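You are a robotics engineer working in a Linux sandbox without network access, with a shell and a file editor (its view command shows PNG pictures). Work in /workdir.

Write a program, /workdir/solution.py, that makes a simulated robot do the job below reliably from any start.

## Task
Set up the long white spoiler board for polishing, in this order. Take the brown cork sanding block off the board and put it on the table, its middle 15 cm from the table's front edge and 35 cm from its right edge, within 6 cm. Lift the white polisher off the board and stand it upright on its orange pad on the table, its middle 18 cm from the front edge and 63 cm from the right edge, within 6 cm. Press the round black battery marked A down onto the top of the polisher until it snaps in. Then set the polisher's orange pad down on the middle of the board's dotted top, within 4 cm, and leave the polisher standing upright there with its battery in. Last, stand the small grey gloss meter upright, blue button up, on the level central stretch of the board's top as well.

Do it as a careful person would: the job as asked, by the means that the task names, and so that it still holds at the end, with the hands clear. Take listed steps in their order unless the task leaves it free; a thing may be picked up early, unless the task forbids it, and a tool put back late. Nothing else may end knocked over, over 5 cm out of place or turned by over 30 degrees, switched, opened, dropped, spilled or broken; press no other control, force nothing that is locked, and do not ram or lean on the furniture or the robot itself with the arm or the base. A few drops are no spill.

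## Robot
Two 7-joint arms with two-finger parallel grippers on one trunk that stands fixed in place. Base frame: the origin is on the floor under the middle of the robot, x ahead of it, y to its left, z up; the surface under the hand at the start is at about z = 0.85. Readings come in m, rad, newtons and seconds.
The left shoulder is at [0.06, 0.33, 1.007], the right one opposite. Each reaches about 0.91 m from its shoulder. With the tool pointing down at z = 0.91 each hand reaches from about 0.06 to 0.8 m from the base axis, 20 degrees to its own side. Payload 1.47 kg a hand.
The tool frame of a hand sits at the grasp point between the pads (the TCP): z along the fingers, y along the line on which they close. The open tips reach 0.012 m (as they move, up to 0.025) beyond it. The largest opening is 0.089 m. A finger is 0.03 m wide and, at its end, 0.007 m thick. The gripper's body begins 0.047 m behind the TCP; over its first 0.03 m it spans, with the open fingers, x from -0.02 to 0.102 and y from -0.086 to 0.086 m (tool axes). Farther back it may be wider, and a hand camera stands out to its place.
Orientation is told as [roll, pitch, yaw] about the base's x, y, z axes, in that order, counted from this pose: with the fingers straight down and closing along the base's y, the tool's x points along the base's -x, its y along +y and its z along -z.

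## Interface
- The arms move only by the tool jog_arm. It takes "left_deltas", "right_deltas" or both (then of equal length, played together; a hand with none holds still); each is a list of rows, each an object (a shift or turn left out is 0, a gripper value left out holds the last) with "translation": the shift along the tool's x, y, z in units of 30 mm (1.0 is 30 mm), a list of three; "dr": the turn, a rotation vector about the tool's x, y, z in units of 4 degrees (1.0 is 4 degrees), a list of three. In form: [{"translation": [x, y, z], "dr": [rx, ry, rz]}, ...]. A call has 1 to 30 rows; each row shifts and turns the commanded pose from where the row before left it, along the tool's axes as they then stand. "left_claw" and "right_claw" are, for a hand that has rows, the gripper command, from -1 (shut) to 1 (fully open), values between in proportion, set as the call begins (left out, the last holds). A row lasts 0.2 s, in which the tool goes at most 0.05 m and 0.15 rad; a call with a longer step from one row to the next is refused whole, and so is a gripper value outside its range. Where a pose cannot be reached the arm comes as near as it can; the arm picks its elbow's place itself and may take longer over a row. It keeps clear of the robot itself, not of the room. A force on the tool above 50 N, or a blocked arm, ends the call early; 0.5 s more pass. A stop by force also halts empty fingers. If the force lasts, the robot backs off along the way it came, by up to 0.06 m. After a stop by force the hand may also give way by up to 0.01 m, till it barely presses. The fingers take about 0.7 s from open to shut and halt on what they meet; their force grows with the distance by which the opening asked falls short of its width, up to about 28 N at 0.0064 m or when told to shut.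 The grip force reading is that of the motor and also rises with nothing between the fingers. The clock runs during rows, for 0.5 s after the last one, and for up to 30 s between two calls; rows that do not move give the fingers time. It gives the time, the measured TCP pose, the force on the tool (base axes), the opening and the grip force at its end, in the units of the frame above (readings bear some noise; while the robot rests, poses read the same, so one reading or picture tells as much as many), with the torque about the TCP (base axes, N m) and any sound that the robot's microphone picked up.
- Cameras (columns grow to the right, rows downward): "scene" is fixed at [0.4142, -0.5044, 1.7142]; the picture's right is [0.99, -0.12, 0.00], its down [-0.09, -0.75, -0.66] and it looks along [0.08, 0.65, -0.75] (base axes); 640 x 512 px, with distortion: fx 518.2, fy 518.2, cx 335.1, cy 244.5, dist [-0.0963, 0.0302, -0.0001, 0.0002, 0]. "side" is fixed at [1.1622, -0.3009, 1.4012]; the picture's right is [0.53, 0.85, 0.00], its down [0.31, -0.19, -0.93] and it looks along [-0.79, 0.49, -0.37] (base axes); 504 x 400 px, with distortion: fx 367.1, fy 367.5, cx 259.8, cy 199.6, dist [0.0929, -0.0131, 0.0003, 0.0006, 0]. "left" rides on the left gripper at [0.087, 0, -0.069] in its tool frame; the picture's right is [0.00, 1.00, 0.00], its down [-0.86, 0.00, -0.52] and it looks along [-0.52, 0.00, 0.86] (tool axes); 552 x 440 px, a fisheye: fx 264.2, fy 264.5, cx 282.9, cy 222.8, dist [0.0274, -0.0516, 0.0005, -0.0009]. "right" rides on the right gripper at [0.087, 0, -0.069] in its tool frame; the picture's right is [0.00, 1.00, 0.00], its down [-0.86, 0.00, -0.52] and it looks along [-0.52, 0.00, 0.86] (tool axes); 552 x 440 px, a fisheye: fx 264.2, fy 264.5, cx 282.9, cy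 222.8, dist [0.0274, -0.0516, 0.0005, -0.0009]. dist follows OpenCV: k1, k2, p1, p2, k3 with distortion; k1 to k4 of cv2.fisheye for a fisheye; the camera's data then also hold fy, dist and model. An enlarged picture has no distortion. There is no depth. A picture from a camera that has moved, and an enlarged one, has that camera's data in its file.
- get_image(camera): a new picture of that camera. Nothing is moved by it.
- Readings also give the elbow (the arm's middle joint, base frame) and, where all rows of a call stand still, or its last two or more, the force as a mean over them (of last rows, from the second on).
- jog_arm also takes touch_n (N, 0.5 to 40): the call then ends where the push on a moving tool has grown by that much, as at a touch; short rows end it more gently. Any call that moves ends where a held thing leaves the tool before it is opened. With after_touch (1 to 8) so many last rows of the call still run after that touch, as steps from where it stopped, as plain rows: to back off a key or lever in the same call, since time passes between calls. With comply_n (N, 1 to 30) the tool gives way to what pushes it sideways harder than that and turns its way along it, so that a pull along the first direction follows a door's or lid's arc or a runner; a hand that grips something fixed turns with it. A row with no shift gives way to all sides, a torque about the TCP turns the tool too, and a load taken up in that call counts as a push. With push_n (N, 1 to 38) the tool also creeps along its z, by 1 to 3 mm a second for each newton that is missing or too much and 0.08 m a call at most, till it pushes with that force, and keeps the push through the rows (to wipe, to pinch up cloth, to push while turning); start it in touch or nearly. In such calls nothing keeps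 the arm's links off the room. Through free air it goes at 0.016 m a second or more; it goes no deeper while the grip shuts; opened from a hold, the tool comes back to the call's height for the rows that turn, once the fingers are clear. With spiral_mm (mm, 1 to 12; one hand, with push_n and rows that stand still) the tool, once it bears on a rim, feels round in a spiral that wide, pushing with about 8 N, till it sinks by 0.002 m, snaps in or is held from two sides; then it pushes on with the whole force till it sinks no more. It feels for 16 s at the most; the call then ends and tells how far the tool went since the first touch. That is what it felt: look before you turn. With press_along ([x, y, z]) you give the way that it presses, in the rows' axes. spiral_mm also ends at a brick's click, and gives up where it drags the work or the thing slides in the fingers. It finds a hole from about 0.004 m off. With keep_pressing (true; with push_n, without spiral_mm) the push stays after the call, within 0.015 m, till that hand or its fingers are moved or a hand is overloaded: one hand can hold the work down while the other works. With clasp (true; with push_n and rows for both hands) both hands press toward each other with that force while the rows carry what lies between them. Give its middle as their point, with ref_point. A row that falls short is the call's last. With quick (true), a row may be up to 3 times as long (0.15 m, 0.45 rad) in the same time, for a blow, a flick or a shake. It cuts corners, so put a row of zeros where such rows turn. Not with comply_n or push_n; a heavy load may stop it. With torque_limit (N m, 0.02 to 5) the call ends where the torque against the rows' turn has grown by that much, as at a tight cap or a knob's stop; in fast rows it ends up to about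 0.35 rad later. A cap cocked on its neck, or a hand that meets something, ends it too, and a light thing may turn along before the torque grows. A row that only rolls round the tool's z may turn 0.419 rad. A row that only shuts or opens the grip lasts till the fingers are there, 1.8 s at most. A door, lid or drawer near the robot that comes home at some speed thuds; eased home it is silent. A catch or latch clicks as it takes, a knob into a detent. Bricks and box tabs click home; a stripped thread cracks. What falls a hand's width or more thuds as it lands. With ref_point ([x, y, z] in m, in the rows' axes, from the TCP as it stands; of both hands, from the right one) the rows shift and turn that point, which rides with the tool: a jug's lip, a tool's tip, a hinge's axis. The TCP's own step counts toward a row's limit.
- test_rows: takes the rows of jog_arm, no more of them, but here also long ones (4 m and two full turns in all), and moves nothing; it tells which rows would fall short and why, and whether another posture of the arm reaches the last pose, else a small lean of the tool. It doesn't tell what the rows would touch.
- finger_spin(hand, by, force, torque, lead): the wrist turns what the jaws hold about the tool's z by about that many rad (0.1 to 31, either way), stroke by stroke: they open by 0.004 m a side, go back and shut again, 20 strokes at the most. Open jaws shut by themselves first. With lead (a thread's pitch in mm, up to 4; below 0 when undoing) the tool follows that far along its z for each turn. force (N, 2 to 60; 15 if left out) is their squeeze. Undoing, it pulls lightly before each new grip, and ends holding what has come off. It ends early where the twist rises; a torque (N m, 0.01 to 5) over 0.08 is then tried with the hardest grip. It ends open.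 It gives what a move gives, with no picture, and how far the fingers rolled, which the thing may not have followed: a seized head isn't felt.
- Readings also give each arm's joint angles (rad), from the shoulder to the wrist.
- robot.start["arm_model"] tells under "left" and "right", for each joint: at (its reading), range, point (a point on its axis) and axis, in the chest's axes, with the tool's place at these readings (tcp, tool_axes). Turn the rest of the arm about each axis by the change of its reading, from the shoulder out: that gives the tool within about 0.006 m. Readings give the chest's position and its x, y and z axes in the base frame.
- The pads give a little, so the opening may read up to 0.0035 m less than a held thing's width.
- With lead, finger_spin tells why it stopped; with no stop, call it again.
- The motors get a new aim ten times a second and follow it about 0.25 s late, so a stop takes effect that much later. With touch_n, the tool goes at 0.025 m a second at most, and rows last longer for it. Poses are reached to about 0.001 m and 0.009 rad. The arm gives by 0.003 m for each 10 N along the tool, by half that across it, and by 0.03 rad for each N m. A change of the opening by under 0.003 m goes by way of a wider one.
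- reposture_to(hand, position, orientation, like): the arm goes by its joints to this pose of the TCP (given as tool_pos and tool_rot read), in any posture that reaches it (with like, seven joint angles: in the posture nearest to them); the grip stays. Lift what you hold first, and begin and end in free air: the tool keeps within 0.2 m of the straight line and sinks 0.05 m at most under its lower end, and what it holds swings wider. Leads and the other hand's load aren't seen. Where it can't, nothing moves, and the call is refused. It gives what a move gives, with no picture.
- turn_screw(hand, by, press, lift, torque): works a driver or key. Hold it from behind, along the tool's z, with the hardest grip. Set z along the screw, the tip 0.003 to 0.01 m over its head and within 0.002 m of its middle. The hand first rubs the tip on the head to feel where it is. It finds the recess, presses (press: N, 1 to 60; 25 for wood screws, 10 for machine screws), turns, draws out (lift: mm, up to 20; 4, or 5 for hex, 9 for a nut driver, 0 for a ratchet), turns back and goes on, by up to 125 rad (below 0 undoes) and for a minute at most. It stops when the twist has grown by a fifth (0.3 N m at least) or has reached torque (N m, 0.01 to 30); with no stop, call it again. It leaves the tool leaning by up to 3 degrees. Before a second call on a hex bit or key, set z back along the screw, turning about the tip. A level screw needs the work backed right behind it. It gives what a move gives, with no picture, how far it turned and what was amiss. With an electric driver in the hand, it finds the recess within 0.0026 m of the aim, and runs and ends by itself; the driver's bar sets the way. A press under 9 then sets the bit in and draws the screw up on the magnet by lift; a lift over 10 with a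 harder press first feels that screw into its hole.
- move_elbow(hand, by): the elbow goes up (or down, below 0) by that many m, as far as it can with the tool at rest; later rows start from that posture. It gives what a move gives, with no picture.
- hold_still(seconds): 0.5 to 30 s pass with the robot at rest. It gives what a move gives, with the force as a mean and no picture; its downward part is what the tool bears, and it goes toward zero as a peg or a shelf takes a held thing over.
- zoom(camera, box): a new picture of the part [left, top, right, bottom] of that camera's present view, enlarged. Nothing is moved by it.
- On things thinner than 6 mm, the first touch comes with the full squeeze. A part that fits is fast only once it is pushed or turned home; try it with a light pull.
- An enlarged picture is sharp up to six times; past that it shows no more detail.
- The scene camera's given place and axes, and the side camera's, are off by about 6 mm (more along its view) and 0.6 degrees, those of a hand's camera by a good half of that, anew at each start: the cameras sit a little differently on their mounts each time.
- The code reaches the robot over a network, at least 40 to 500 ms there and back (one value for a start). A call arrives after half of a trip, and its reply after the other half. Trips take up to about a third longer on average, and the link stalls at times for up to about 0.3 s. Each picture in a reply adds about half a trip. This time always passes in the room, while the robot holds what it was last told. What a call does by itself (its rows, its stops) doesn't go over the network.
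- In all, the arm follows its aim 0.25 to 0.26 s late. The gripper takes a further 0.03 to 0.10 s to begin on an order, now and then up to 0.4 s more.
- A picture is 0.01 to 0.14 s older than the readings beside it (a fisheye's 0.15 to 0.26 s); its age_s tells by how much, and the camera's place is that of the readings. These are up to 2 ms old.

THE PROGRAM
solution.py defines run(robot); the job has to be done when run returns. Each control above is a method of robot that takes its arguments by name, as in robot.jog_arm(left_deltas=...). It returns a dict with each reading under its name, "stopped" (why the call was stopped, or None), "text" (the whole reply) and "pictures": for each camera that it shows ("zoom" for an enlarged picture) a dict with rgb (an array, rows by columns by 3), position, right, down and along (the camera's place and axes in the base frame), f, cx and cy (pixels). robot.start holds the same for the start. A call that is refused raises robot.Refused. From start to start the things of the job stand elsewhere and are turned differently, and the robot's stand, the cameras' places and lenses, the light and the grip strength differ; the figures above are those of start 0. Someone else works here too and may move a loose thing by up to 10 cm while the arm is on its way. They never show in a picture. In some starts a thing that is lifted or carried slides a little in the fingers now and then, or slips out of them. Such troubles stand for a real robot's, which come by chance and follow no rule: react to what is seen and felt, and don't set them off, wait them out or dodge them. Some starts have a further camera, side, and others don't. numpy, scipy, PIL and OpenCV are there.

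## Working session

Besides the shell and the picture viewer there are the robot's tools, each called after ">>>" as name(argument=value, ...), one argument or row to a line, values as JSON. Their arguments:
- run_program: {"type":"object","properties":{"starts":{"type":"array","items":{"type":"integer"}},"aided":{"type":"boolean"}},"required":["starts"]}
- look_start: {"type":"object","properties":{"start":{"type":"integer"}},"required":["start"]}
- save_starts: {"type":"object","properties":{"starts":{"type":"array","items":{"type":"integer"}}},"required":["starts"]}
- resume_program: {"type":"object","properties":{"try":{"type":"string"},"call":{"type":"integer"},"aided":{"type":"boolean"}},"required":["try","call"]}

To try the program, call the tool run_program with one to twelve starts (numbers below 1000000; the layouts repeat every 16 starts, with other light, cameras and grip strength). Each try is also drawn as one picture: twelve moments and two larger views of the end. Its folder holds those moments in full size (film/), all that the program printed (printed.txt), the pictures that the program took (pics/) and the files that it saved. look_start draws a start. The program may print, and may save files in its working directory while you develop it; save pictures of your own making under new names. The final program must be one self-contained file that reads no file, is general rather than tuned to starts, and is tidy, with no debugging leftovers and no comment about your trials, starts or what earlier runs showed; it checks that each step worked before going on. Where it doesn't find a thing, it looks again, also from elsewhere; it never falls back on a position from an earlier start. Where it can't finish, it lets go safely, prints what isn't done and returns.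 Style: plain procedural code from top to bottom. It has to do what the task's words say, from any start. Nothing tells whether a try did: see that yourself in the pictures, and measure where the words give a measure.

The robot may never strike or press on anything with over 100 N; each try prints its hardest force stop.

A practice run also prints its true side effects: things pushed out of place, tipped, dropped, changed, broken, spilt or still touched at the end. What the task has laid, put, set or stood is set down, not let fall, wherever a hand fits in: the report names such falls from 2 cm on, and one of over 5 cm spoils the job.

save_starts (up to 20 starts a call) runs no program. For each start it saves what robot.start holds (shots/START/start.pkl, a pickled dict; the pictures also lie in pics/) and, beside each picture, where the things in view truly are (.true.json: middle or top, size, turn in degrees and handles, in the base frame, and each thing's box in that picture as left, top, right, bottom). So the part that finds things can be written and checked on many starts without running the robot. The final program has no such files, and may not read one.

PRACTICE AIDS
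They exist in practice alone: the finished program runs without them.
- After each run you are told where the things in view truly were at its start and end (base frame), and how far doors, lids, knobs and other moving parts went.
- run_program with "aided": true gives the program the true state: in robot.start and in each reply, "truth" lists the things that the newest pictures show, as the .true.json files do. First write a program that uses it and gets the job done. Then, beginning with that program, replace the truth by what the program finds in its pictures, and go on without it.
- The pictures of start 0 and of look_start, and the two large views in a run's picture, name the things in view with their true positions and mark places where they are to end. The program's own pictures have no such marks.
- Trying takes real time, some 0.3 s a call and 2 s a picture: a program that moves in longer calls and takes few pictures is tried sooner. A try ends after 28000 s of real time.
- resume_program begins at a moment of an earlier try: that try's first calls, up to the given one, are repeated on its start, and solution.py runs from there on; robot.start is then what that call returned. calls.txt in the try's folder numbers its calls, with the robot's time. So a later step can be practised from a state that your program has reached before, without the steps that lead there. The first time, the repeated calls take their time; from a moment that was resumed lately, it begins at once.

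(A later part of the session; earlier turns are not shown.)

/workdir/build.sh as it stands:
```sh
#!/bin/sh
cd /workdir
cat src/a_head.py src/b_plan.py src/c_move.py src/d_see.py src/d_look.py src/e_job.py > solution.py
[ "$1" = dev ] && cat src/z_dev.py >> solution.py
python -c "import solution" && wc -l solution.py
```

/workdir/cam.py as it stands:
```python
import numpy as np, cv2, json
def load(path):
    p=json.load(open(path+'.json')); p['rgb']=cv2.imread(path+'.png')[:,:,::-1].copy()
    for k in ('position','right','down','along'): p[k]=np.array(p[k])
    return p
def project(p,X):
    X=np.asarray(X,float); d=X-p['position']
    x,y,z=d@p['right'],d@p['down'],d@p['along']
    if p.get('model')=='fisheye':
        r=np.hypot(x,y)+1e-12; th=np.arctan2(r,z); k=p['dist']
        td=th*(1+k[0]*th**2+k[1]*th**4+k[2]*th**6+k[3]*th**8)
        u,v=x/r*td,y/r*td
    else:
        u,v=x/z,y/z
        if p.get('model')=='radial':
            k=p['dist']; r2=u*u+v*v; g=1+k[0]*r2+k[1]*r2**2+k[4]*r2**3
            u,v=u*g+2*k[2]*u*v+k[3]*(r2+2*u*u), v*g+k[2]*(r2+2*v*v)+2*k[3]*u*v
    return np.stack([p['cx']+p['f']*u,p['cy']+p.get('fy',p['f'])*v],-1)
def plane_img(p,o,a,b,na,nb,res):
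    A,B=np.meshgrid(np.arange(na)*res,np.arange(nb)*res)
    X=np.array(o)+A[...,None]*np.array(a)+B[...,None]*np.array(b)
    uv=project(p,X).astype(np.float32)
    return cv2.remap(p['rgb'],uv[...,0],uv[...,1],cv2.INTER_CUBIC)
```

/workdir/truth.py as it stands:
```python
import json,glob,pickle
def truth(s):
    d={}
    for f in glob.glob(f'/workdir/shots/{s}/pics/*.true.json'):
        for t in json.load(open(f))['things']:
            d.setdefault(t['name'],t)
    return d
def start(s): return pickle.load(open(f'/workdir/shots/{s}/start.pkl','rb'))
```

```bash
cd /workdir && cat src/d_see.py src/d_look.py src/z_dev.py rep.py
```

```text
# ---------------------------------------------------------------- seeing

def ramp(values, low, high):
    return np.clip((values - low) / (high - low), 0, 1)


def colour_maps(rgb):
    """How much each pixel looks like each material, with the table taken as white."""
    rgb = cv2.GaussianBlur(rgb.astype(np.float32), (0, 0), 0.7)
    logs = np.log(rgb + 10)
    light, peak = logs.mean(axis=2), rgb.max(axis=2)
    usable = (peak > 30) & (peak < 250)
    tones = logs - np.median(logs[usable & (light >= np.median(light[usable]))], axis=0)
    red, yellow = tones[..., 0] - tones[..., 1], tones[..., 1] - tones[..., 2]
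    return {"light": tones.mean(axis=2),
            "cork": ramp(red + yellow, 0.08, 0.36) * ramp(yellow, 0.75, 0.55) * ramp(red, 0.6, 0.4),
            "orange": ramp(yellow, 0.2, 0.7),
            "red": ramp(red, 0.3, 0.8),
            "black": ramp(np.exp(tones.max(axis=2)), 1.0, 0.35),
            "grey": 2 * ramp(yellow, -0.03, 0.09) * ramp(yellow, 0.25, 0.14) * ramp(peak, 254, 244),
            "blue": ramp(-red - yellow, 0.12, 0.5)}


def view_of(hand, picture):
    axes = np.array([picture["right"], picture["down"], picture["along"]]).T
    return {"hand": hand, "lens": picture, "maps": colour_maps(picture["rgb"]),
            "given": (np.array(picture["position"]), axes / np.linalg.norm(axes, axis=0))}


def camera_of(view, error):
    """The camera's place and axes, put right by the error (shift and turn) of its mount."""
    place, axes = view["given"]
    return place + axes @ error[:3], axes @ Rotation.from_rotvec(error[3:]).as_matrix()


def look_up(w, view, colour, points):
    """A colour map's values at a table of points; not a number outside the fisheye's picture."""
    place, axes = camera_of(view, w["mounts"][view["hand"]])
    lens, local = view["lens"], (points - place) @ axes
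    off_axis = np.hypot(local[..., 0], local[..., 1]) + 1e-9
    angle = np.arctan2(off_axis, local[..., 2])
    scale = angle * np.polyval([*lens["dist"][::-1], 1], angle ** 2) / off_axis
    columns = np.where(angle < FIELD_OF_VIEW, lens["cx"] + lens["f"] * scale * local[..., 0], -10)
    rows = lens["cy"] + lens["fy"] * scale * local[..., 1]
    return cv2.remap(view["maps"][colour], columns.astype(np.float32), rows.astype(np.float32),
                     cv2.INTER_LINEAR, borderValue=np.nan)


def level_grid(xs, ys, z):
    return np.stack(np.broadcast_arrays(xs[:, None], ys, z), axis=-1)


def smoothed(image, sigma):
    """A blur that leaves out what is not in view."""
    seen = np.isfinite(image).astype(np.float32)
    return cv2.GaussianBlur(np.nan_to_num(image), (0, 0), sigma) / (cv2.GaussianBlur(seen, (0, 0), sigma) + 1e-3)


def peaks_of(image, spacing, least):
    """Rows and columns of an image's local peaks, highest first."""
    rows, columns = np.nonzero((image >= cv2.dilate(image, np.ones((spacing, spacing)))) & (image > least))
    order = np.argsort(-image[rows, columns])
    return rows[order], columns[order]


def find_table(w, view):
    """The table's front right corner and its yaw, from the steps in brightness at its two edges."""
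    def edge(origin, across, along, span):
        offsets = np.arange(0, 0.6, 0.002)
        points = origin + offsets[:, None, None] * across + np.arange(*span, 0.005)[:, None] * along
        light = np.minimum(look_up(w, view, "light", points), 0)
        steps = np.clip(np.nan_to_num(light[4:] - light[:-4]), 0, 0.3) * (light[4:] > -0.6)
        beyond = np.nan_to_num(light[np.minimum(np.arange(4, len(light)) + 12, len(light) - 1)], nan=-1) > -0.6
        strength = (steps * beyond).mean(axis=1) / 0.3
        return strength.max(), origin + across * offsets[2 + np.argmax(strength)]

    found = []
    for yaw in np.radians(np.arange(-12, 12.1, 0.5)):
        ahead, left = heading(yaw), heading(yaw + np.pi / 2)
        front, point = edge(TABLE_Z * UP, ahead, left, (-0.35, 0.15))
        side, corner = edge(point - 0.85 * left, left, ahead, (0.02, 0.22))
        found.append((2 * front + side, min(front, side), corner, yaw))
    _, weaker, corner, yaw = max(found, key=lambda entry: entry[0])
    return {"at": corner, "yaw": yaw} if weaker > 0.4 else None


def find_dots(w, view):
    """Small dark spots on white, as points at the height of the board's top."""
    points = level_grid(np.arange(0.4, 1.0, 0.001), np.arange(-0.5, 0.9, 0.001), TABLE_Z + BOARD_HEIGHT)
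    light = look_up(w, view, "light", points)
    depth = smoothed(light, 7) - smoothed(light, 2.5)
    around = np.arange(16) * np.pi / 8
    dots = []
    for row, column in zip(*peaks_of(depth[15:-15, 15:-15], 15, 0.04)):
        row, column = row + 15, column + 15
        ring = light[row + np.round(13 * np.cos(around)).astype(int), column + np.round(13 * np.sin(around)).astype(int)]
        if ring.min() > -0.3 and np.ptp(ring) < 1.5 * depth[row, column]:
            patch = np.s_[row - 4:row + 5, column - 4:column + 5]
            weights = np.maximum(depth[patch] - 0.6 * depth[row, column], 0)
            dots.append(np.average(points[patch].reshape(-1, 3), axis=0, weights=weights.ravel()))
    return np.reshape(dots, (-1, 3))


def find_board(w, view):
    """The middle of the board's top, from the long strip of dots on it."""
    local = (find_dots(w, view) - w["table"]["at"]) @ yawed(w["table"]["yaw"])
    if len(local) < 12:
        return None
    for axis, extent in enumerate((0.145, 0.84)):
        within = np.abs(local[:, axis] - local[:, axis, None] - extent / 2) < extent / 2 + 1e-6
        local = local[within[np.argmax(within.sum(axis=1))]]
    if len(local) < 12 or (np.ptp(local[:, :2], axis=0) < [0.11, 0.75]).any():
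        return None
    along = (local[:, 1].min() + local[:, 1].max()) / 2
    central = local[np.argsort(np.abs(local[:, 1] - along))[:10], 0]
    at = w["table"]["at"] + yawed(w["table"]["yaw"]) @ [(central.min() + central.max()) / 2, along, BOARD_HEIGHT]
    # The board's ends droop, so a view from far to one side misplaces them.
    return {"at": at, "yaw": w["table"]["yaw"]} if abs(at[1] - view["given"][0][1]) < 0.2 else None


def calibrate(w, views):
    """Work out how each camera sits on its mount, by making the views agree on the dots of the board's level stretch."""
    dots = [find_dots(w, view) for view in views]
    dots = [found[(np.abs((found - w["board"]["at"]) @ yawed(w["board"]["yaw"]))[:, :2] < [0.085, 0.315]).all(axis=1)] for found in dots]
    pairs = [(a, b, *np.nonzero(cdist(dots[a], dots[b]) < 0.022)) for a, b in itertools.combinations(range(len(views)), 2)]

    def misfit(errors):
        moved = []
        for view, points in zip(views, dots):
            place, axes = camera_of(view, errors[:6] if view["hand"] == "left" else errors[6:])
            rays = (points - view["given"][0]) @ view["given"][1] @ axes.T
            moved.append(place + rays * (points[:, 2:] - place[2]) / rays[:, 2:])
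        apart = [(moved[a][i] - moved[b][j])[:, :2].ravel() / 0.0005 for a, b, i, j in pairs]
        return np.concatenate([*apart, errors / np.tile([0.003, 0.003, 0.005, 0.005, 0.005, 0.005], 2)])

    errors = least_squares(misfit, np.zeros(12), loss="soft_l1", f_scale=2, x_scale=0.004).x
    w["mounts"] = {"left": errors[:6], "right": errors[6:]}


def edges_of(length, width, ahead, low, high, covered=""):
    """Points on the edges of an upright box or cylinder, each with its tangent, its faces' normals and its way out.

    An end that another part covers has no face, so only the near half of its rim counts.
    """
    if length == width:
        corners = np.array([width / 2 * heading(a) for a in np.arange(40) * np.pi / 20])
    else:
        corners = np.array([[x * length / 2, y * width / 2, 0] for x, y in ((1, 1), (-1, 1), (-1, -1), (1, -1))])
    sides = np.roll(corners, -1, axis=0) - corners
    normals = np.cross(sides, UP) / np.linalg.norm(sides, axis=1, keepdims=True)
    edges = []
    for corner, side, normal, before in zip(corners + [ahead, 0, 0], sides, normals, np.roll(normals, 1, axis=0)):
        for z, way, other, bare in ((low, side, -UP, "low" not in covered), (high, side, UP, "high" not in covered),
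                                    (low, (high - low) * UP, before, True)):
            count = int(np.linalg.norm(way) / 0.006) + 1
            edges += [[corner + z * UP + way * (i + 0.5) / count, way / count, normal, other * bare, other + normal * bare]
                      for i in range(count)]
    return np.array(edges).transpose(1, 0, 2)


def outline_contrast(w, view, model, poses, band):
    """For poses [x, y, z, yaw] that lie close together: how well the parts' outlines part their colours from the rest."""
    middle = poses.mean(axis=0)
    eye = (view["given"][0] - middle[:3]) @ yawed(middle[3])
    turns = Rotation.from_euler("z", poses[:, 3]).as_matrix().transpose(0, 2, 1)
    total = np.zeros(len(poses))
    for colour, weight, width, edges in model:
        facing = ((edges[0] - eye) * edges[2:4]).sum(axis=2) < 0
        if (facing[0] == facing[1]).all():
            continue
        places, tangents, _, _, ways_out = edges[:, facing[0] != facing[1]]
        distances = np.linalg.norm(places - eye, axis=1, keepdims=True)
        across = np.cross(places - eye, tangents)
        shown = np.linalg.norm(across, axis=1, keepdims=True) + 1e-12
        across *= np.sign((across * ways_out).sum(axis=1, keepdims=True)) / shown
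        across *= np.clip(band, 1.5 * distances / view["lens"]["f"], 0.35 * width)
        inside, outside = (look_up(w, view, colour, poses[:, None, :3] + (places + s * across) @ turns) for s in (-1, 1))
        contrast = np.nan_to_num(5 * np.abs(inside - outside) if colour == "light" else inside - outside).clip(-0.3, 1)
        total += weight * np.average(contrast, axis=1, weights=(shown / distances ** 2)[:, 0])
    return total


def fit_outline(w, view, model, pose, spread, turning, rounds):
    """Shift and turn a pose over its support to the best fit nearby. Gives its contrast and the pose."""
    random = np.random.default_rng(0)
    scatter = np.diag([spread, spread, 0, spread * turning]) ** 2
    for _ in range(rounds):
        poses = random.multivariate_normal(pose, scatter, 150)
        contrast = outline_contrast(w, view, model, poses, 0.7 * np.sqrt(scatter[0, 0] + scatter[1, 1]))
        best = poses[np.argsort(-contrast)[:15]]
        pose, scatter = best.mean(axis=0), 0.25 * scatter + np.cov(best.T)
    return outline_contrast(w, view, model, pose[None], 0.003 if rounds > 3 else 0.007)[0], pose


def model_of(parts):
    return [(colour, weight, part[1], edges_of(*part)) for colour, weight, part in parts]


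def support_under(w, points):
    """The height that a thing at these points would rest at; not a number off the table."""
    on_table = (points - w["table"]["at"]) @ yawed(w["table"]["yaw"])
    on_board = (points - w["board"]["at"]) @ yawed(w["board"]["yaw"])
    heights = np.where((on_table[..., :2] > 0).all(axis=-1), TABLE_Z, np.nan)
    over_board = (on_board[..., 0] > board_lip(on_board[..., 1])) & (on_board[..., 0] < 0.085) & (np.abs(on_board[..., 1]) < 0.45)
    return np.where(over_board, w["board"]["at"][2], heights)


def mark_contrast(w, view, battery_foot):
    """How much brighter than the black around it the letter on a battery's top is."""
    span = np.arange(-0.014, 0.0141, 0.001)
    light = look_up(w, view, "light", battery_foot + level_grid(span, span, SIZES["battery"][2]))
    return np.ptp(np.percentile(np.nan_to_num(light, nan=-3), [30, 92]))


def fit_near(w, view, name, pose, spread=0.006, rounds=9):
    length, width = PARTS[name][-1][2][:2]
    return fit_outline(w, view, model_of(PARTS[name]), pose, spread, 0 if length == width else 20, rounds)


def locate(w, view, name, last=None):
    """The contrast and the pose of a thing in the view, or None.

    It is sought where it was last, and at blobs of its first part's colour on the table and the board,
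    but not where the view only grazes them.
    """
    colour, _, (length, width, ahead, low, high, *_) = PARTS[name][0]
    blobs = []
    for z in (TABLE_Z, w["board"]["at"][2]):
        points = level_grid(np.arange(0.15, 0.9, 0.004), np.arange(-0.6, 0.8, 0.004), z + (low + 3 * high) / 4)
        image = look_up(w, view, colour, points)
        blob = smoothed(image, width / 0.016) - smoothed(image, length / 0.005)
        eye = view["given"][0]
        in_range = np.linalg.norm((points - eye)[..., :2], axis=-1) < 0.15 + 1.2 * (eye[2] - z)
        blob *= in_range & (support_under(w, points) == z)
        blobs += [(blob[i, j], *points[i, j, :2], z) for i, j in zip(*peaks_of(blob.astype(np.float32), 11, 0.1))]
    yaws = np.arange(16) * np.pi / 8 if name in ("block", "meter") else [0]
    seeds = [np.r_[place - ahead * heading(yaw), yaw] for _, *place in sorted(blobs, reverse=True)[:4] for yaw in yaws]
    rough = sorted((fit_near(w, view, name, seed, min(0.02, width / 4), 2) for seed in seeds), key=lambda fit: -fit[0])
    poses = [pose for _, pose in rough[:3]] + ([np.r_[last["at"], last["yaw"]]] if last else [])
    fits = [fit_near(w, view, name, pose) for pose in poses]
    fits = [(contrast, pose) for contrast, pose in fits if contrast > LEAST_CONTRAST[name]
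            and (name != "battery" or mark_contrast(w, view, pose[:3]) > 0.3)]
    return max(fits, key=lambda fit: fit[0], default=None)


def switch_bearing(w, views):
    """Which way the polisher's red switch faces, or None where no view shows it."""
    bearings = np.radians(np.arange(0, 360, 3))
    outward = np.array([heading(bearing) for bearing in bearings])
    axis = w["things"]["polisher"]["at"] + SWITCH_HEIGHT * UP
    points = axis + 0.039 * outward[:, None] + np.linspace(-0.006, 0.006, 5)[:, None] * UP
    redness = np.zeros(len(bearings))
    for view in views:
        toward = (view["given"][0] - axis) * [1, 1, 0]
        facing = outward @ toward > 0.4 * np.linalg.norm(toward)
        redness = np.fmax(redness, look_up(w, view, "red", points).mean(axis=1) * facing)
    if redness.max() < 0.4:
        return None
    x, y, _ = np.maximum(redness - 0.5 * redness.max(), 0) @ outward
    return np.arctan2(y, x)


# ---------------------------------------------------------------- looking about

def take_view(w, hand):
    w["now"] = w["robot"].hold_still(seconds=0.5)
    return view_of(hand, w["robot"].get_image(camera=hand)["pictures"][hand])


def look_from(w, hand, x, y, z, pitch):
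    poses = [[x, y, z, 0, pitch, yaw] for yaw in (0, 0.3, -0.3, 0.6, -0.6)]
    travel_to_any(w, hand, poses, np.abs(poses)[:, 5])
    return take_view(w, hand)


def look_at(w, hand, point, distance, facing, pitch=0.0):
    """A view of the point, with the hand's yaw and pitch as near to those given as the arm allows."""
    poses = np.array([[0, 0, 0, 0, tilt, facing + turn] for tilt in (-0.55, -0.3, 0, 0.3, 0.55)
                      for turn in np.radians(range(-150, 181, 30))])
    poses[:, :3] = point - axes_of(poses) @ (CAMERA_PLACE + distance * np.array([-0.3, 0, 0.95]))
    travel_to_any(w, hand, poses, 2 * np.abs(poses[:, 4] - pitch) + 2 * np.abs(poses[:, 5] - facing))
    return take_view(w, hand)


def point_in(frame, ahead, left):
    return frame["at"] + yawed(frame["yaw"]) @ [ahead, left, 0]


def notice(w, views, name):
    """Bring a thing's place up to date from the view that shows it best; tells whether any does."""
    key = "polisher" if name == "cup" else name
    fits = [fit for view in views if (fit := locate(w, view, name, w["things"].get(key)))]
    if fits:
        pose = max(fits, key=lambda fit: fit[0])[1]
        thing = {"yaw": 0.0, "size": SIZES[key], **w["things"].get(key, {}), "at": pose[:3]}
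        w["things"][key] = {**thing, "yaw": pose[3]} if name in ("block", "meter") else thing
    return bool(fits)


def map_room(w, views):
    """Find the table, the board and the things; tells whether all that stands tall is known."""
    for name, finder in (("table", find_table), ("board", find_board)):
        found = next((frame for view in views if (frame := finder(w, view))), w.get(name))
        if found is None:
            return False
        w[name] = found
    for name in SIZES:
        notice(w, views, name)
    return "polisher" in w["things"]


def survey(w):
    """Look the room over from high up, then from behind the board to put the cameras right."""
    views = []
    for lookout in LOOKOUTS:
        views.append(look_from(w, *lookout))
        if len(views) > 1 and map_room(w, views):
            break
    else:
        raise Unfinished("the table, the board or the polisher is not to be seen")
    w["mapped"] = True
    for hand, along in (("right", -0.3), ("left", 0.08)):
        park(w, OTHER[hand])
        views.append(look_at(w, hand, point_in(w["board"], -0.03, along), 0.28, np.pi, 0.3))
    calibrate(w, views)
    map_room(w, views)
    # The polisher's yaw is the way to come at it for the pads to miss its switch and the dial beside it.
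    # A switch that no view shows is on the far side.
    w["things"]["polisher"]["yaw"] = (switch_bearing(w, views) or 0.0) + np.radians(30)


def search(w, hand, name):
    """Look for a thing round its last place, then all over the table and the board."""
    last = [w["things"][name]["at"]] if name in w["things"] else []
    places = [(hand, point, facing) for point in last for facing in (0, np.pi / 2, -np.pi / 2)]
    for side in (hand, OTHER[hand]):
        places += [(side, point_in(w["table"], 0.17, 0.63 + SIDE[side] * along), 0) for along in (0.05, 0.35)]
        places += [(side, point_in(w["board"], 0, SIDE[side] * 0.17), 0)]
    for side, point, facing in places:
        park(w, OTHER[side])
        if notice(w, [look_at(w, side, point, 0.4, facing)], name):
            park(w, OTHER[hand])
            return
    raise Unfinished(f"the {name} is not to be seen standing on the table or the board")


def find(w, hand, name):
    if not notice(w, [take_view(w, hand)], name):
        search(w, hand, name)




# ================= DEV HOOKS
import pickle, time
_N = {"block": "sanding block", "meter": "gloss meter", "battery": "battery pack", "polisher": "rotary polisher", "cup": "rotary polisher"}
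_S = {"n": 0, "truth": None, "tag": ""}
VERBOSE = False
def _true(name):
    T = {t["name"]: t for t in _S["truth"] or []}
    if _N[name] not in T: return None
    t = T[_N[name]]; at = np.array([*t["centre"][:2], t["foot_top_z"][0]]); yaw = np.radians(t["yaw"])
    if _N[name] == "rotary polisher": at += yawed(yaw) @ np.array([0.0078, 0.0006, -0.031]); yaw = wrap(yaw + np.radians(109))
    return at, yaw, t["tilt"]
def _log(*a):
    open("dev.log", "a").write(" ".join(str(x) for x in a) + "\n")
def take_view(w, hand):
    import sys
    w["now"] = w["robot"].hold_still(seconds=0.5)
    r = w["robot"].get_image(camera=hand)
    _S["truth"] = r.get("truth"); _S["n"] += 1
    tag = sys._getframe(1).f_code.co_name + "-" + sys._getframe(2).f_code.co_name
    now = {k: v for k, v in w["now"].items() if k not in ("pictures", "truth")}
    pickle.dump({"pic": r["pictures"][hand], "truth": r.get("truth"), "tag": tag, "hand": hand, "now": now, "things": w["things"], "board": w.get("board"), "table": w.get("table"), "mounts": w["mounts"], "held": w["held"]}, open("view_%03d_%s.pkl" % (_S["n"], tag), "wb"))
    _log("view", _S["n"], tag, hand, "t=%.0f" % w["now"]["t"], pose_of(w, hand).round(3))
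    return view_of(hand, r["pictures"][hand])
def _wrap(name, show):
    f = globals()[name]
    def g(*a, **k):
        r = f(*a, **k); show(r, *a, **k); return r
    globals()[name] = g
def _notice(r, w, views, name):
    key = "polisher" if name == "cup" else name; t = _true(name); th = w["things"].get(key)
    _log("  notice", name, r, th and th["at"].round(4), th and round(np.degrees(th["yaw"])), "err", None if t is None or not r else ((th["at"] - t[0]) * 1000).round(1), None if t is None or not r else round(np.degrees(wrap(th["yaw"] - t[1], np.pi)), 1), "tilt", t and t[2])
_wrap("notice", _notice)
_wrap("locate", lambda r, w, v, name, last=None: _log("   locate", name, r and round(r[0], 2)))
_wrap("stays_put", lambda r, w, v, name: r or _log("  DOUBT", name))
_wrap("switch_bearing", lambda r, *a: _log("switch", r and np.degrees(r).round(0)))
_wrap("map_room", lambda r, w, v: _log("map", r, *[(w[k]["at"].round(3).tolist(), round(float(np.degrees(w[k]["yaw"])), 1)) for k in ("table", "board") if k in w]))
_wrap("plan_grasp", lambda r, w, hand, name, spots, reach: _log("plan" if r else "NOPLAN", hand, name, reach, r and r["grasp"].round(3)))
_wrap("travel", lambda r, w, hand, goal, posture, load=None: r or _log("NOTRAVEL", hand, goal.round(3), w["now"]["stopped"], pose_of(w, hand).round(3)))
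_wrap("travel_to_any", lambda r, w, hand, poses, *a, **k: r or _log("NOANY", hand, np.round(poses[0], 2)))
_wrap("jog", lambda r, w, hand, rows, **k: (r or w["now"].get("heard")) and _log("  jog", k, (r or "")[:60], w["now"].get("heard"), pose_of(w, hand)[:3].round(4), w["now"][hand + "_contact_force"], opening_of(w, hand)))
_wrap("is_fast", lambda r, w, hand: _log("fast" if r else "NOTFAST", pose_of(w, hand)[:3].round(4)))
_wrap("line_up", lambda r, w, hand, hold: _log("seat" if r is not None else "NOSEAT", r is not None and r.round(4)))
_wrap("calibrate", lambda r, w, v: _log("mounts", {h: (m * 1000).round(1).tolist() for h, m in w["mounts"].items()}))
_wrap("mark_contrast", lambda r, w, v, p: p[2] > 1 and _log("mark", round(r, 2)))
np.set_printoptions(suppress=True, precision=4)
_wrap("nudge_meter", lambda r, w, hand: _log("NUDGE", r, w["things"]["meter"]))
import sys,glob,re,numpy as np
for f in sorted(glob.glob(f'/workdir/runs/{sys.argv[1]}*/dev.log')):
    L=open(f).read().split('\n'); out=[]; tag=''
    for l in L:
        if l.startswith('view'): tag=l.split()[1]+':'+l.split()[2]
        m=re.match(r'  notice (\w+) (True|False).*err (\[.*?\]|None) (\S+) tilt (\S+)',l)
        if m:
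            n,ok,e,a,t=m.groups()
            if ok=='False': out.append(f'{tag} {n} unseen')
            elif e!='None' and not tag.startswith('2:'):
                e=np.array(e[1:-1].split(),float)
                if np.hypot(*e[:2])>(2.5 if n=='cup' else 5) or (n in('block','meter') and abs(float(a))>4) or float(t)>3: out.append(f'{tag} {n} err {e[:2]} {a} tilt {t}')
        elif re.match(r'NO|NUDGE|  DOUBT|map False',l): out.append(l.strip()[:110])
        elif l.startswith('  jog') and not re.search(r"touch_n': (3|3.8|14.7|6.2)}.*force on the tool|push_n': 20}  snap",l): out.append(l.strip()[:170])
        elif l.startswith('switch') and (l.split()[1]=='None' or abs(float(l.split()[1])+32)>5): out.append(l)
        elif l.startswith('plan') and '0.036' in l.split()[3]: out.append('staged '+l.split()[2])
    print(f.split('/')[-2],'views',sum(l.startswith('view') for l in L),'|',' ; '.join(out))
```

```bash
cd /workdir && ./build.sh dev && ls runs && cat dv.py && cat t16.py
```

```text
1239 solution.py
002_start0
003_start0
004_start6
005_start0
006_start1
006_start13
006_start2
006_start4
006_start6
006_start9
007_start9
008_start101
008_start102
008_start103
008_start104
008_start106
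008_start107
008_start98
008_start99
009_start114
009_start118
010_start112
010_start113
010_start115
010_start116
010_start121
010_start124
010_start125
010_start126
010_start127
011_start121
012_start208
012_start209
012_start210
012_start211
012_start212
012_start213
013_start214
013_start215
013_start216
013_start218
013_start219
013_start220
013_start221
013_start222
013_start223
013_start224
013_start225
014_start214
014_start220
014_start326
014_start327
014_start328
014_start329
014_start330
014_start331
014_start332
014_start333
015_start215
016_start215
import glob,pickle,numpy as np,cv2,re,sys,time
from data import label,true_thing,NAMES
exec(''.join(open('/workdir/src/%s.py'%n).read() for n in('a_head','b_plan','c_move','d_see','d_look')))
np.set_printoptions(precision=3,suppress=True,linewidth=170)
from cam import project
def views(run,pat='*'):
    for f in sorted(glob.glob(f'/workdir/runs/{run}/view_{pat}.pkl')):
        d=pickle.load(open(f,'rb')); d['id']=re.search(r'runs/(\d+)_start(\d+)/view_(\d+)',f).expand(r'\1/\2/\3'); yield d
def one(i):
    a,b,c=i.split('/'); return next(views(f'{a}_start{b}','%03d_*'%int(c)))
def wv(d): return {k:d[k] for k in('board','table','things','mounts')},view_of(d['hand'],d['pic'])
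def bgr(d): return label(d['pic']['rgb'][:,:,::-1],d['id']+' '+d['tag'])
def draw(im,w,v,name,pose,col=(0,255,0)):
    place,axes=camera_of(v,w['mounts'][v['hand']]); p={**v['lens'],'position':place,'right':axes[:,0],'down':axes[:,1],'along':axes[:,2]}
    eye=(place-pose[:3])@yawed(pose[3])
    for colour,weight,width,(P,T,A,B,L) in model_of(PARTS[name]):
        r=P-eye; rim=((r*A).sum(1)<0)!=((r*B).sum(1)<0)
        for u in project(p,pose[:3]+P[rim]@yawed(pose[3]).T): cv2.circle(im,(int(u[0]*16),int(u[1]*16)),14,col,-1,cv2.LINE_AA,4)
    return im
def sheet(ims,n=3):
    ims=[i if i.ndim==3 else cv2.cvtColor(np.clip(i*255,0,255).astype('uint8'),cv2.COLOR_GRAY2BGR) for i in ims]
    while len(ims)%n: ims.append(np.zeros_like(ims[0]))
    cv2.imwrite('/workdir/m.png',np.vstack([np.hstack(ims[i:i+n]) for i in range(0,len(ims),n)]))
if __name__=='__main__': sheet([bgr(one(i)) for i in sys.argv[1:]])
from dv import *
import dv
exec(open('src/e_job.py').read(),dv.__dict__)
from truth import start
d=one('014/332/20'); st=start(12)
w={k:d[k] for k in('board','table','things','mounts')}; w.update(mapped=True,arms=st['arm_model'],now=dict(d['now']),held=None)
w['things']['polisher']={**w['things']['polisher'],'at':w['board']['at']}
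# left arm parked
p=one('014/332/21'); w['now']=dict(p['now']); w['now']['right_joint angles']=d['now']['right_joint angles']; w['now']['right_tool_pos']=d['now']['right_tool_pos']; w['now']['right_tool_rot']=d['now']['right_tool_rot']
og=dv.spots_round(w['table'],(.2,.52),.08,range(0,360,45)); spots=dv.meter_goal(w)['spots']
log=[]
dv.set_opening=lambda w,h,o: w['now'].__setitem__(h+'_grip_width',o)
def tr(w,hand,goal,posture,load=None):
    r=plan_route(w,hand,pose_of(w,hand),joints_of(w,hand),goal,posture,hand_balls(0)); log.append(goal); 
    if r is not None: raise StopIteration
    return False
dv.travel=tr
for along in(-.2,-.29,-.4,-.5):
  for g in(.03,.022,.012,0,-.015):
    sl=(board_lip(abs(along)+.03)-board_lip(abs(along)-.03))/.06; yaw=np.pi/2+np.arctan(sl)
    w['things']['meter']={'at':w['board']['at']+[board_lip(along)-(g+.019)*np.hypot(1,sl),along,-.11],'yaw':yaw,'size':SIZES['meter']}
    t=time.time(); h=dv.plan_grasp(w,'right','meter',spots,.02); k='direct'
    if not h: h=dv.plan_grasp(w,'right','meter',og,.036); k='staged'
    if not h:
        try: dv.nudge_meter(w,'right'); k='NONE'; h={'grasp':np.zeros(1)}
        except StopIteration: k='nudge'; h={'grasp':log[-1]}
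    print(along,g,k,h['grasp'].round(2),'%.1fs'%(time.time()-t))
```

>>> run_program(
  starts=[214,332,326,220],
  aided=true,
)

```text
start 214: the program ran to its end; ended at 727 s after 254 calls; force stops 0; side effects: none; picture: runs/017_start214/film.png
truly, at the start (base frame, m): sanding block middle [0.706, 0.368, 0.975], turned -39.0 degrees; front table strip top [0.39, 0.48, 0.85], turned -90.0 degrees; rotary polisher middle [0.68, 0.061, 1.077], turned -121.0 degrees; spoiler top top [0.705, 0.24, 0.96], turned -90.0 degrees; gloss meter middle [0.634, -0.168, 0.883], turned -80.0 degrees; battery pack middle [0.42, 0.32, 0.865], turned -90.0 degrees
truly, at the end (base frame, m): sanding block middle [0.408, -0.151, 0.865], turned -46.0 degrees; front table strip top [0.39, 0.48, 0.85], turned -90.0 degrees; rotary polisher middle [0.705, 0.246, 1.076], turned -103.0 degrees; spoiler top top [0.705, 0.24, 0.96], turned -90.0 degrees; gloss meter middle [0.703, 0.082, 0.993], turned -110.0 degrees; battery pack middle [0.701, 0.239, 1.172], turned -91.0 degrees
truly, parts that move: yellow backing plate turns from 0 (shut) to 360 (open) degrees: 0 at the start, 0 to 0.5 on the way, 0.5 at the end; read button slides from 0 (shut) to 3 (open) mm: -0 at the start, -0 to -0 on the way, -0 at the end; polisher switch slides from 0 (shut) to 10 (open) mm: -0 at the start, -0 to -0 on the way, -0 at the end; speed dial turns from 0 (shut) to 100 (open) degrees: 50 at the start, 50 to 50 on the way, 50 at the end
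The board is set up for polishing.

start 332: the program ran to its end; ended at 404 s after 157 calls; force stops 0; side effects: none; picture: runs/017_start332/film.png
truly, at the start (base frame, m): sanding block middle [0.683, 0.247, 0.975], turned -22.0 degrees; front table strip top [0.39, 0.48, 0.85], turned -90.0 degrees; rotary polisher middle [0.68, 0.061, 1.077], turned -121.0 degrees; spoiler top top [0.705, 0.24, 0.96], turned -90.0 degrees; gloss meter middle [0.527, -0.071, 0.883], turned 107.0 degrees; read button middle [0.519, -0.044, 0.919], slid to -0.0 (shut 0.0, open 0.003); battery pack middle [0.42, 0.32, 0.865], turned -90.0 degrees; speed dial middle [0.715, 0.059, 1.078], turned to 50.0 degrees (shut 0.0, open 100.0)
truly, at the end (base frame, m): sanding block middle [0.411, -0.154, 0.865], turned -44.0 degrees; front table strip top [0.39, 0.48, 0.85], turned -90.0 degrees; rotary polisher middle [0.7, 0.241, 1.076], turned -104.0 degrees; spoiler top top [0.705, 0.24, 0.96], turned -90.0 degrees; gloss meter middle [0.704, 0.081, 0.993], turned 71.0 degrees; battery pack middle [0.697, 0.234, 1.172], turned -90.0 degrees
truly, parts that move: read button slides from 0 (shut) to 3 (open) mm: -0 at the start, -0 to -0 on the way, -0 at the end; speed dial turns from 0 (shut) to 100 (open) degrees: 50 at the start, 50 to 50 on the way, 50 at the end; yellow backing plate turns from 0 (shut) to 360 (open) degrees: 0 at the start, 0 to 0.9 on the way, 0.8 at the end; polisher switch slides from 0 (shut) to 10 (open) mm: -0 at the start, -0 to -0 on the way, -0 at the end
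The board is set up for polishing.

start 326: the program ran to its end; ended at 538 s after 197 calls; force stops 0; side effects: none; picture: runs/017_start326/film.png
truly, at the start (base frame, m): sanding block middle [0.706, 0.368, 0.975], turned -39.0 degrees; front table strip top [0.39, 0.48, 0.85], turned -90.0 degrees; rotary polisher middle [0.68, 0.061, 1.077], turned -121.0 degrees; spoiler top top [0.705, 0.24, 0.96], turned -90.0 degrees; gloss meter middle [0.634, -0.168, 0.883], turned -80.0 degrees; battery pack middle [0.42, 0.32, 0.865], turned -90.0 degrees
truly, at the end (base frame, m): sanding block middle [0.412, -0.149, 0.865], turned -45.0 degrees; front table strip top [0.39, 0.48, 0.85], turned -90.0 degrees; rotary polisher middle [0.704, 0.244, 1.076], turned -105.0 degrees; spoiler top top [0.705, 0.24, 0.96], turned -90.0 degrees; gloss meter middle [0.703, 0.08, 0.993], turned 70.0 degrees; battery pack middle [0.701, 0.237, 1.172], turned -91.0 degrees
truly, parts that move: yellow backing plate turns from 0 (shut) to 360 (open) degrees: 0 at the start, 0 to 0.6 on the way, 0.6 at the end; read button slides from 0 (shut) to 3 (open) mm: -0 at the start, -0 to -0 on the way, -0 at the end; polisher switch slides from 0 (shut) to 10 (open) mm: -0 at the start, -0 to -0 on the way, -0 at the end; speed dial turns from 0 (shut) to 100 (open) degrees: 50 at the start, 50 to 50 on the way, 50 at the end
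The board is set up for polishing.

start 220: the program ran to its end; ended at 437 s after 166 calls; force stops 0; side effects: none; picture: runs/017_start220/film.png
truly, at the start (base frame, m): sanding block middle [0.683, 0.247, 0.975], turned -22.0 degrees; front table strip top [0.39, 0.48, 0.85], turned -90.0 degrees; rotary polisher middle [0.68, 0.061, 1.077], turned -121.0 degrees; spoiler top top [0.705, 0.24, 0.96], turned -90.0 degrees; gloss meter middle [0.527, -0.071, 0.883], turned 107.0 degrees; read button middle [0.519, -0.044, 0.919], slid to -0.0 (shut 0.0, open 0.003); battery pack middle [0.42, 0.32, 0.865], turned -90.0 degrees; speed dial middle [0.715, 0.059, 1.078], turned to 50.0 degrees (shut 0.0, open 100.0)
truly, at the end (base frame, m): sanding block middle [0.413, -0.152, 0.865], turned -45.0 degrees; front table strip top [0.39, 0.48, 0.85], turned -90.0 degrees; rotary polisher middle [0.704, 0.245, 1.076], turned -105.0 degrees; spoiler top top [0.705, 0.24, 0.96], turned -90.0 degrees; gloss meter middle [0.705, 0.079, 0.993], turned 71.0 degrees; battery pack middle [0.7, 0.238, 1.172], turned -91.0 degrees
truly, parts that move: read button slides from 0 (shut) to 3 (open) mm: -0 at the start, -0 to -0 on the way, -0 at the end; speed dial turns from 0 (shut) to 100 (open) degrees: 50 at the start, 50 to 50 on the way, 50 at the end; polisher switch slides from 0 (shut) to 10 (open) mm: -0 at the start, -0 to -0 on the way, -0 at the end; yellow backing plate turns from 0 (shut) to 360 (open) degrees: 0 at the start, -0.6 to 0 on the way, -0.6 at the end
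The board is set up for polishing.
```

```bash
cd /workdir && python rep.py 017; grep -n -i -A60 "NOPLAN" runs/017_start214/dev.log | cut -c1-200 | head -120
```

```text
017_start214 views 40 | NOPLAN right meter 0.02 None ; NOPLAN right meter 0.036 None ; NUDGE True {'yaw': np.float64(4.983901705066542), 'size': (0.116, 0.038, 0.066), 'at': array([ 0.6155, -0.0896 ; NOPLAN right meter 0.02 None ; NOPLAN right meter 0.036 None ; NUDGE True {'yaw': np.float64(5.162509298174458), 'size': (0.116, 0.038, 0.066), 'at': array([ 0.5863, -0.0165 ; NOPLAN right meter 0.02 None ; NOPLAN right meter 0.036 None ; NUDGE True {'yaw': np.float64(5.052639490439113), 'size': (0.116, 0.038, 0.066), 'at': array([ 0.6162, -0.093  ; NOPLAN right meter 0.02 None ; NOPLAN right meter 0.036 None ; NUDGE True {'yaw': np.float64(4.94768333391248), 'size': (0.116, 0.038, 0.066), 'at': array([ 0.6378, -0.1703, ; NOPLAN right meter 0.02 None ; NOPLAN right meter 0.036 None ; jog {'touch_n': 8} stopped in row 10 (right hand): the force on the tool change None [ 0.6447 -0.2801  0.9029] [-0.2, -0.2, 0.5] 0.0 ; jog {} stopped in row 6 (right hand): the arm was blocked; the comm None [ 0.6348 -0.3267  0.9486] [0.3, -0.6, -0.6] 0.0 ; NUDGE True {'yaw': np.float64(4.911998768643097), 'size': (0.116, 0.038, 0.066), 'at': array([ 0.6381, -0.1698 ; NOPLAN right meter 0.02 None ; NOPLAN right meter 0.036 None ; NUDGE False {'yaw': np.float64(4.911998768643097), 'size': (0.116, 0.038, 0.066), 'at': array([ 0.6381, -0.169 ; NOPLAN left meter 0.02 None ; NOPLAN left meter 0.036 None ; NUDGE True {'yaw': np.float64(4.829097067421795), 'size': (0.116, 0.038, 0.066), 'at': array([ 0.6483, -0.2474 ; NOPLAN left meter 0.02 None ; NOPLAN left meter 0.036 None ; NUDGE False {'yaw': np.float64(4.829097067421795), 'size':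 (0.116, 0.038, 0.066), 'at': array([ 0.6483, -0.247
017_start220 views 27 | DOUBT meter ; 27:look_from-check_all polisher err [3.9 4.8] 12.6 tilt 1
017_start326 views 32 | NOPLAN right meter 0.02 None ; NOPLAN right meter 0.036 None ; NUDGE True {'yaw': np.float64(4.986328913815987), 'size': (0.116, 0.038, 0.066), 'at': array([ 0.6151, -0.0889 ; NOPLAN right meter 0.02 None ; NOPLAN right meter 0.036 None ; NUDGE True {'yaw': np.float64(5.154145946165861), 'size': (0.116, 0.038, 0.066), 'at': array([ 0.5852, -0.0156 ; NOPLAN right meter 0.02 None ; NOPLAN right meter 0.036 None ; NUDGE True {'yaw': np.float64(5.262523928383974), 'size': (0.116, 0.038, 0.066), 'at': array([0.5453, 0.0546, 
017_start332 views 26 | 
84:NOPLAN right meter 0.02 None
85:NOPLAN right meter 0.036 None
86-view 21 find-nudge_meter right t=315 [ 0.617 -0.292  0.996 -0.007  0.609 -2.353]
87-   locate meter 0.94
88-  notice meter True [ 0.6332 -0.1692  0.85  ] 280 err [-0.8 -1.2 -0. ] -0.1 tilt 0
89-view 22 look_at-search right t=342 [ 0.508 -0.168  1.137 -0.005 -0.302  0.002]
90-   locate meter 0.87
91-  notice meter True [ 0.6155 -0.0896  0.85  ] 286 err [ 0.5  0.4 -0. ] -0.4 tilt 0
92-NUDGE True {'yaw': np.float64(4.983901705066542), 'size': (0.116, 0.038, 0.066), 'at': array([ 0.6155, -0.0896,  0.85  ])}
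93:NOPLAN right meter 0.02 None
94:NOPLAN right meter 0.036 None
95-view 23 find-nudge_meter right t=358 [ 0.613 -0.232  0.987  0.     0.787 -2.085]
96-   locate meter 0.93
97-  notice meter True [ 0.6149 -0.0908  0.85  ] 285 err [-0.1 -0.8 -0. ] -0.6 tilt 0
98-view 24 look_at-search right t=386 [ 0.491 -0.09   1.138  0.    -0.291  0.002]
99-   locate meter 0.88
100-  notice meter True [ 0.5863 -0.0165  0.85  ] 296 err [ 0.3  0.5 -0. ] -0.2 tilt 0
101-NUDGE True {'yaw': np.float64(5.162509298174458), 'size': (0.116, 0.038, 0.066), 'at': array([ 0.5863, -0.0165,  0.85  ])}
102:NOPLAN right meter 0.02 None
103:NOPLAN right meter 0.036 None
104-view 25 find-nudge_meter right t=404 [ 0.489  0.076  0.986 -0.005  0.791  2.978]
105-   locate meter 0.93
106-  notice meter True [ 0.5842 -0.0174  0.85  ] 296 err [-1.8 -0.4 -0. ] 0.1 tilt 0
107-view 26 look_at-search right t=434 [ 0.459 -0.016  1.138 -0.007 -0.307  0.   ]
108-   locate meter 0.87
109-  notice meter True [ 0.6162 -0.093   0.85  ] 289 err [ 0.2 -0.  -0. ] 0.5 tilt 0
110-NUDGE True {'yaw': np.float64(5.052639490439113), 'size': (0.116, 0.038, 0.066), 'at': array([ 0.6162, -0.093 ,  0.85  ])}
111:NOPLAN right meter 0.02 None
112:NOPLAN right meter 0.036 None
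113-view 27 find-nudge_meter right t=454 [0.529 0.01  0.986 0.005 0.782 2.871]
114-   locate meter 0.93
115-  notice meter True [ 0.6142 -0.0932  0.85  ] 289 err [-1.8 -0.2 -0. ] 0.4 tilt 0
116-view 28 look_at-search right t=486 [ 0.49  -0.092  1.137 -0.005 -0.299 -0.002]
117-   locate meter 0.9
118-  notice meter True [ 0.6378 -0.1703  0.85  ] 283 err [-0.2 -0.3 -0. ] 0.5 tilt 0
119-NUDGE True {'yaw': np.float64(4.94768333391248), 'size': (0.116, 0.038, 0.066), 'at': array([ 0.6378, -0.1703,  0.85  ])}
120:NOPLAN right meter 0.02 None
121:NOPLAN right meter 0.036 None
122-view 29 find-nudge_meter right t=508 [ 0.621 -0.304  0.986  0.    -0.787  0.85 ]
123-   locate meter 0.92
124-  notice meter True [ 0.6374 -0.1683  0.85  ] 282 err [-0.6  1.7 -0. ] -0.6 tilt 0
125-  jog {'touch_n': 8} stopped in row 10 (right hand): the force on the tool change None [ 0.6447 -0.2801  0.9029] [-0.2, -0.2, 0.5] 0.0
126-  jog {} stopped in row 6 (right hand): the arm was blocked; the comm None [ 0.6348 -0.3267  0.9486] [0.3, -0.6, -0.6] 0.0
127-view 30 look_at-search right t=536 [ 0.514 -0.167  1.137 -0.003 -0.295  0.002]
128-   locate meter 0.9
129-  notice meter True [ 0.6381 -0.1698  0.85  ] 281 err [ 0.1  0.2 -0. ] -1.6 tilt 0
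130-NUDGE True {'yaw': np.float64(4.911998768643097), 'size': (0.116, 0.038, 0.066), 'at': array([ 0.6381, -0.1698,  0.85  ])}
131:NOPLAN right meter 0.02 None
132:NOPLAN right meter 0.036 None
133-NUDGE False {'yaw': np.float64(4.911998768643097), 'size': (0.116, 0.038, 0.066), 'at': array([ 0.6381, -0.1698,  0.85  ])}
134-view 31 look_at-search right t=547 [ 0.515 -0.171  1.138  0.002 -0.302  0.   ]
135-   locate meter 0.9
136-  notice meter True [ 0.6375 -0.1694  0.85  ] 283 err [-0.5  0.6 -0. ] -0.5 tilt 0
137:NOPLAN left meter 0.02 None
138:NOPLAN left meter 0.036 None
139-view 32 find-nudge_meter left t=568 [ 0.563 -0.056  0.987 -0.002  0.784  2.754]
140-   locate meter 0.9
141-  notice meter True [ 0.6373 -0.1706  0.85  ] 283 err [-0.7 -0.6 -0. ] 0.1 tilt 0
142-view 33 look_at-search left t=600 [ 0.447 -0.17   1.098 -0.005 -0.55   0.002]
143-   locate meter 0.88
144-  notice meter True [ 0.6483 -0.2474  0.85  ] 277 err [ 1.3 -0.4 -0. ] 0.7 tilt 0
145-NUDGE True {'yaw': np.float64(4.829097067421795), 'size': (0.116, 0.038, 0.066), 'at': array([ 0.6483, -0.2474,  0.85  ])}
146:NOPLAN left meter 0.02 None
147:NOPLAN left meter 0.036 None
148-NUDGE False {'yaw': np.float64(4.829097067421795), 'size': (0.116, 0.038, 0.066), 'at': array([ 0.6483, -0.2474,  0.85  ])}
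149-view 34 look_at-search left t=618 [ 0.457 -0.247  1.099  0.003 -0.548 -0.002]
150-   locate meter 0.9
151-  notice meter True [ 0.6485 -0.2467  0.85  ] 276 err [ 1.5  0.3 -0. ] -0.2 tilt 0
152-plan right meter 0.02 [ 0.65  -0.263  0.922  0.     0.733 -1.47 ]
153-view 35 find-close_in right t=646 [ 0.653 -0.29   0.998  0.     0.733 -1.468]
154-   locate meter 0.97
155-  notice meter True [ 0.6472 -0.2478  0.85  ] 276 err [ 0.2 -0.8 -0. ] -0.4 tilt 0
156-view 36 close_in-pick_up right t=654 [ 0.651 -0.284  0.945  0.     0.731 -1.477]
157-view 37 close_in-pick_up right t=657 [ 0.648 -0.264  0.921  0.002  0.731 -1.468]
158-  jog {'touch_n': 6.2} stopped in row 23 (right hand): the force on the tool change None [0.6968 0.0652 1.0315] [-0.9, -1.0, -1.4] 0.038
159-view 38 find-set_down right t=684 [ 0.687  0.041  1.107  0.007  0.733 -1.922]
160-   locate meter 0.92
161-  notice meter True [0.7031 0.0804 0.96  ] 250 err [ 0.1 -1.6  0. ] -0.4 tilt 0
162-view 39 look_from-check_all right t=693 [ 0.36  -0.249  1.27   0.    -0.003 -0.005]
163-view 40 look_from-check_all left t=702 [ 0.46   0.2    1.27   0.    -0.347  0.002]
164-   locate meter 0.69
165-   locate meter 0.76
166-  notice meter True [0.7036 0.0812 0.96  ] 250 err [ 0.6 -0.8  0. ] 0.3 tilt 0
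167-   locate block 0.97
168-   locate block 0.79
169-  notice block True [ 0.4082 -0.1512  0.85  ] 134 err [ 0.2 -0.2 -0. ] 0.1 tilt 0
170-   locate polisher 0.6
171-   locate polisher 0.52
172-  notice polisher True [0.7075 0.2416 0.96  ] 16 err [3.6 3.4 1. ] 9.7 tilt 1
173-mark 0.43
174-mark 1.24
```

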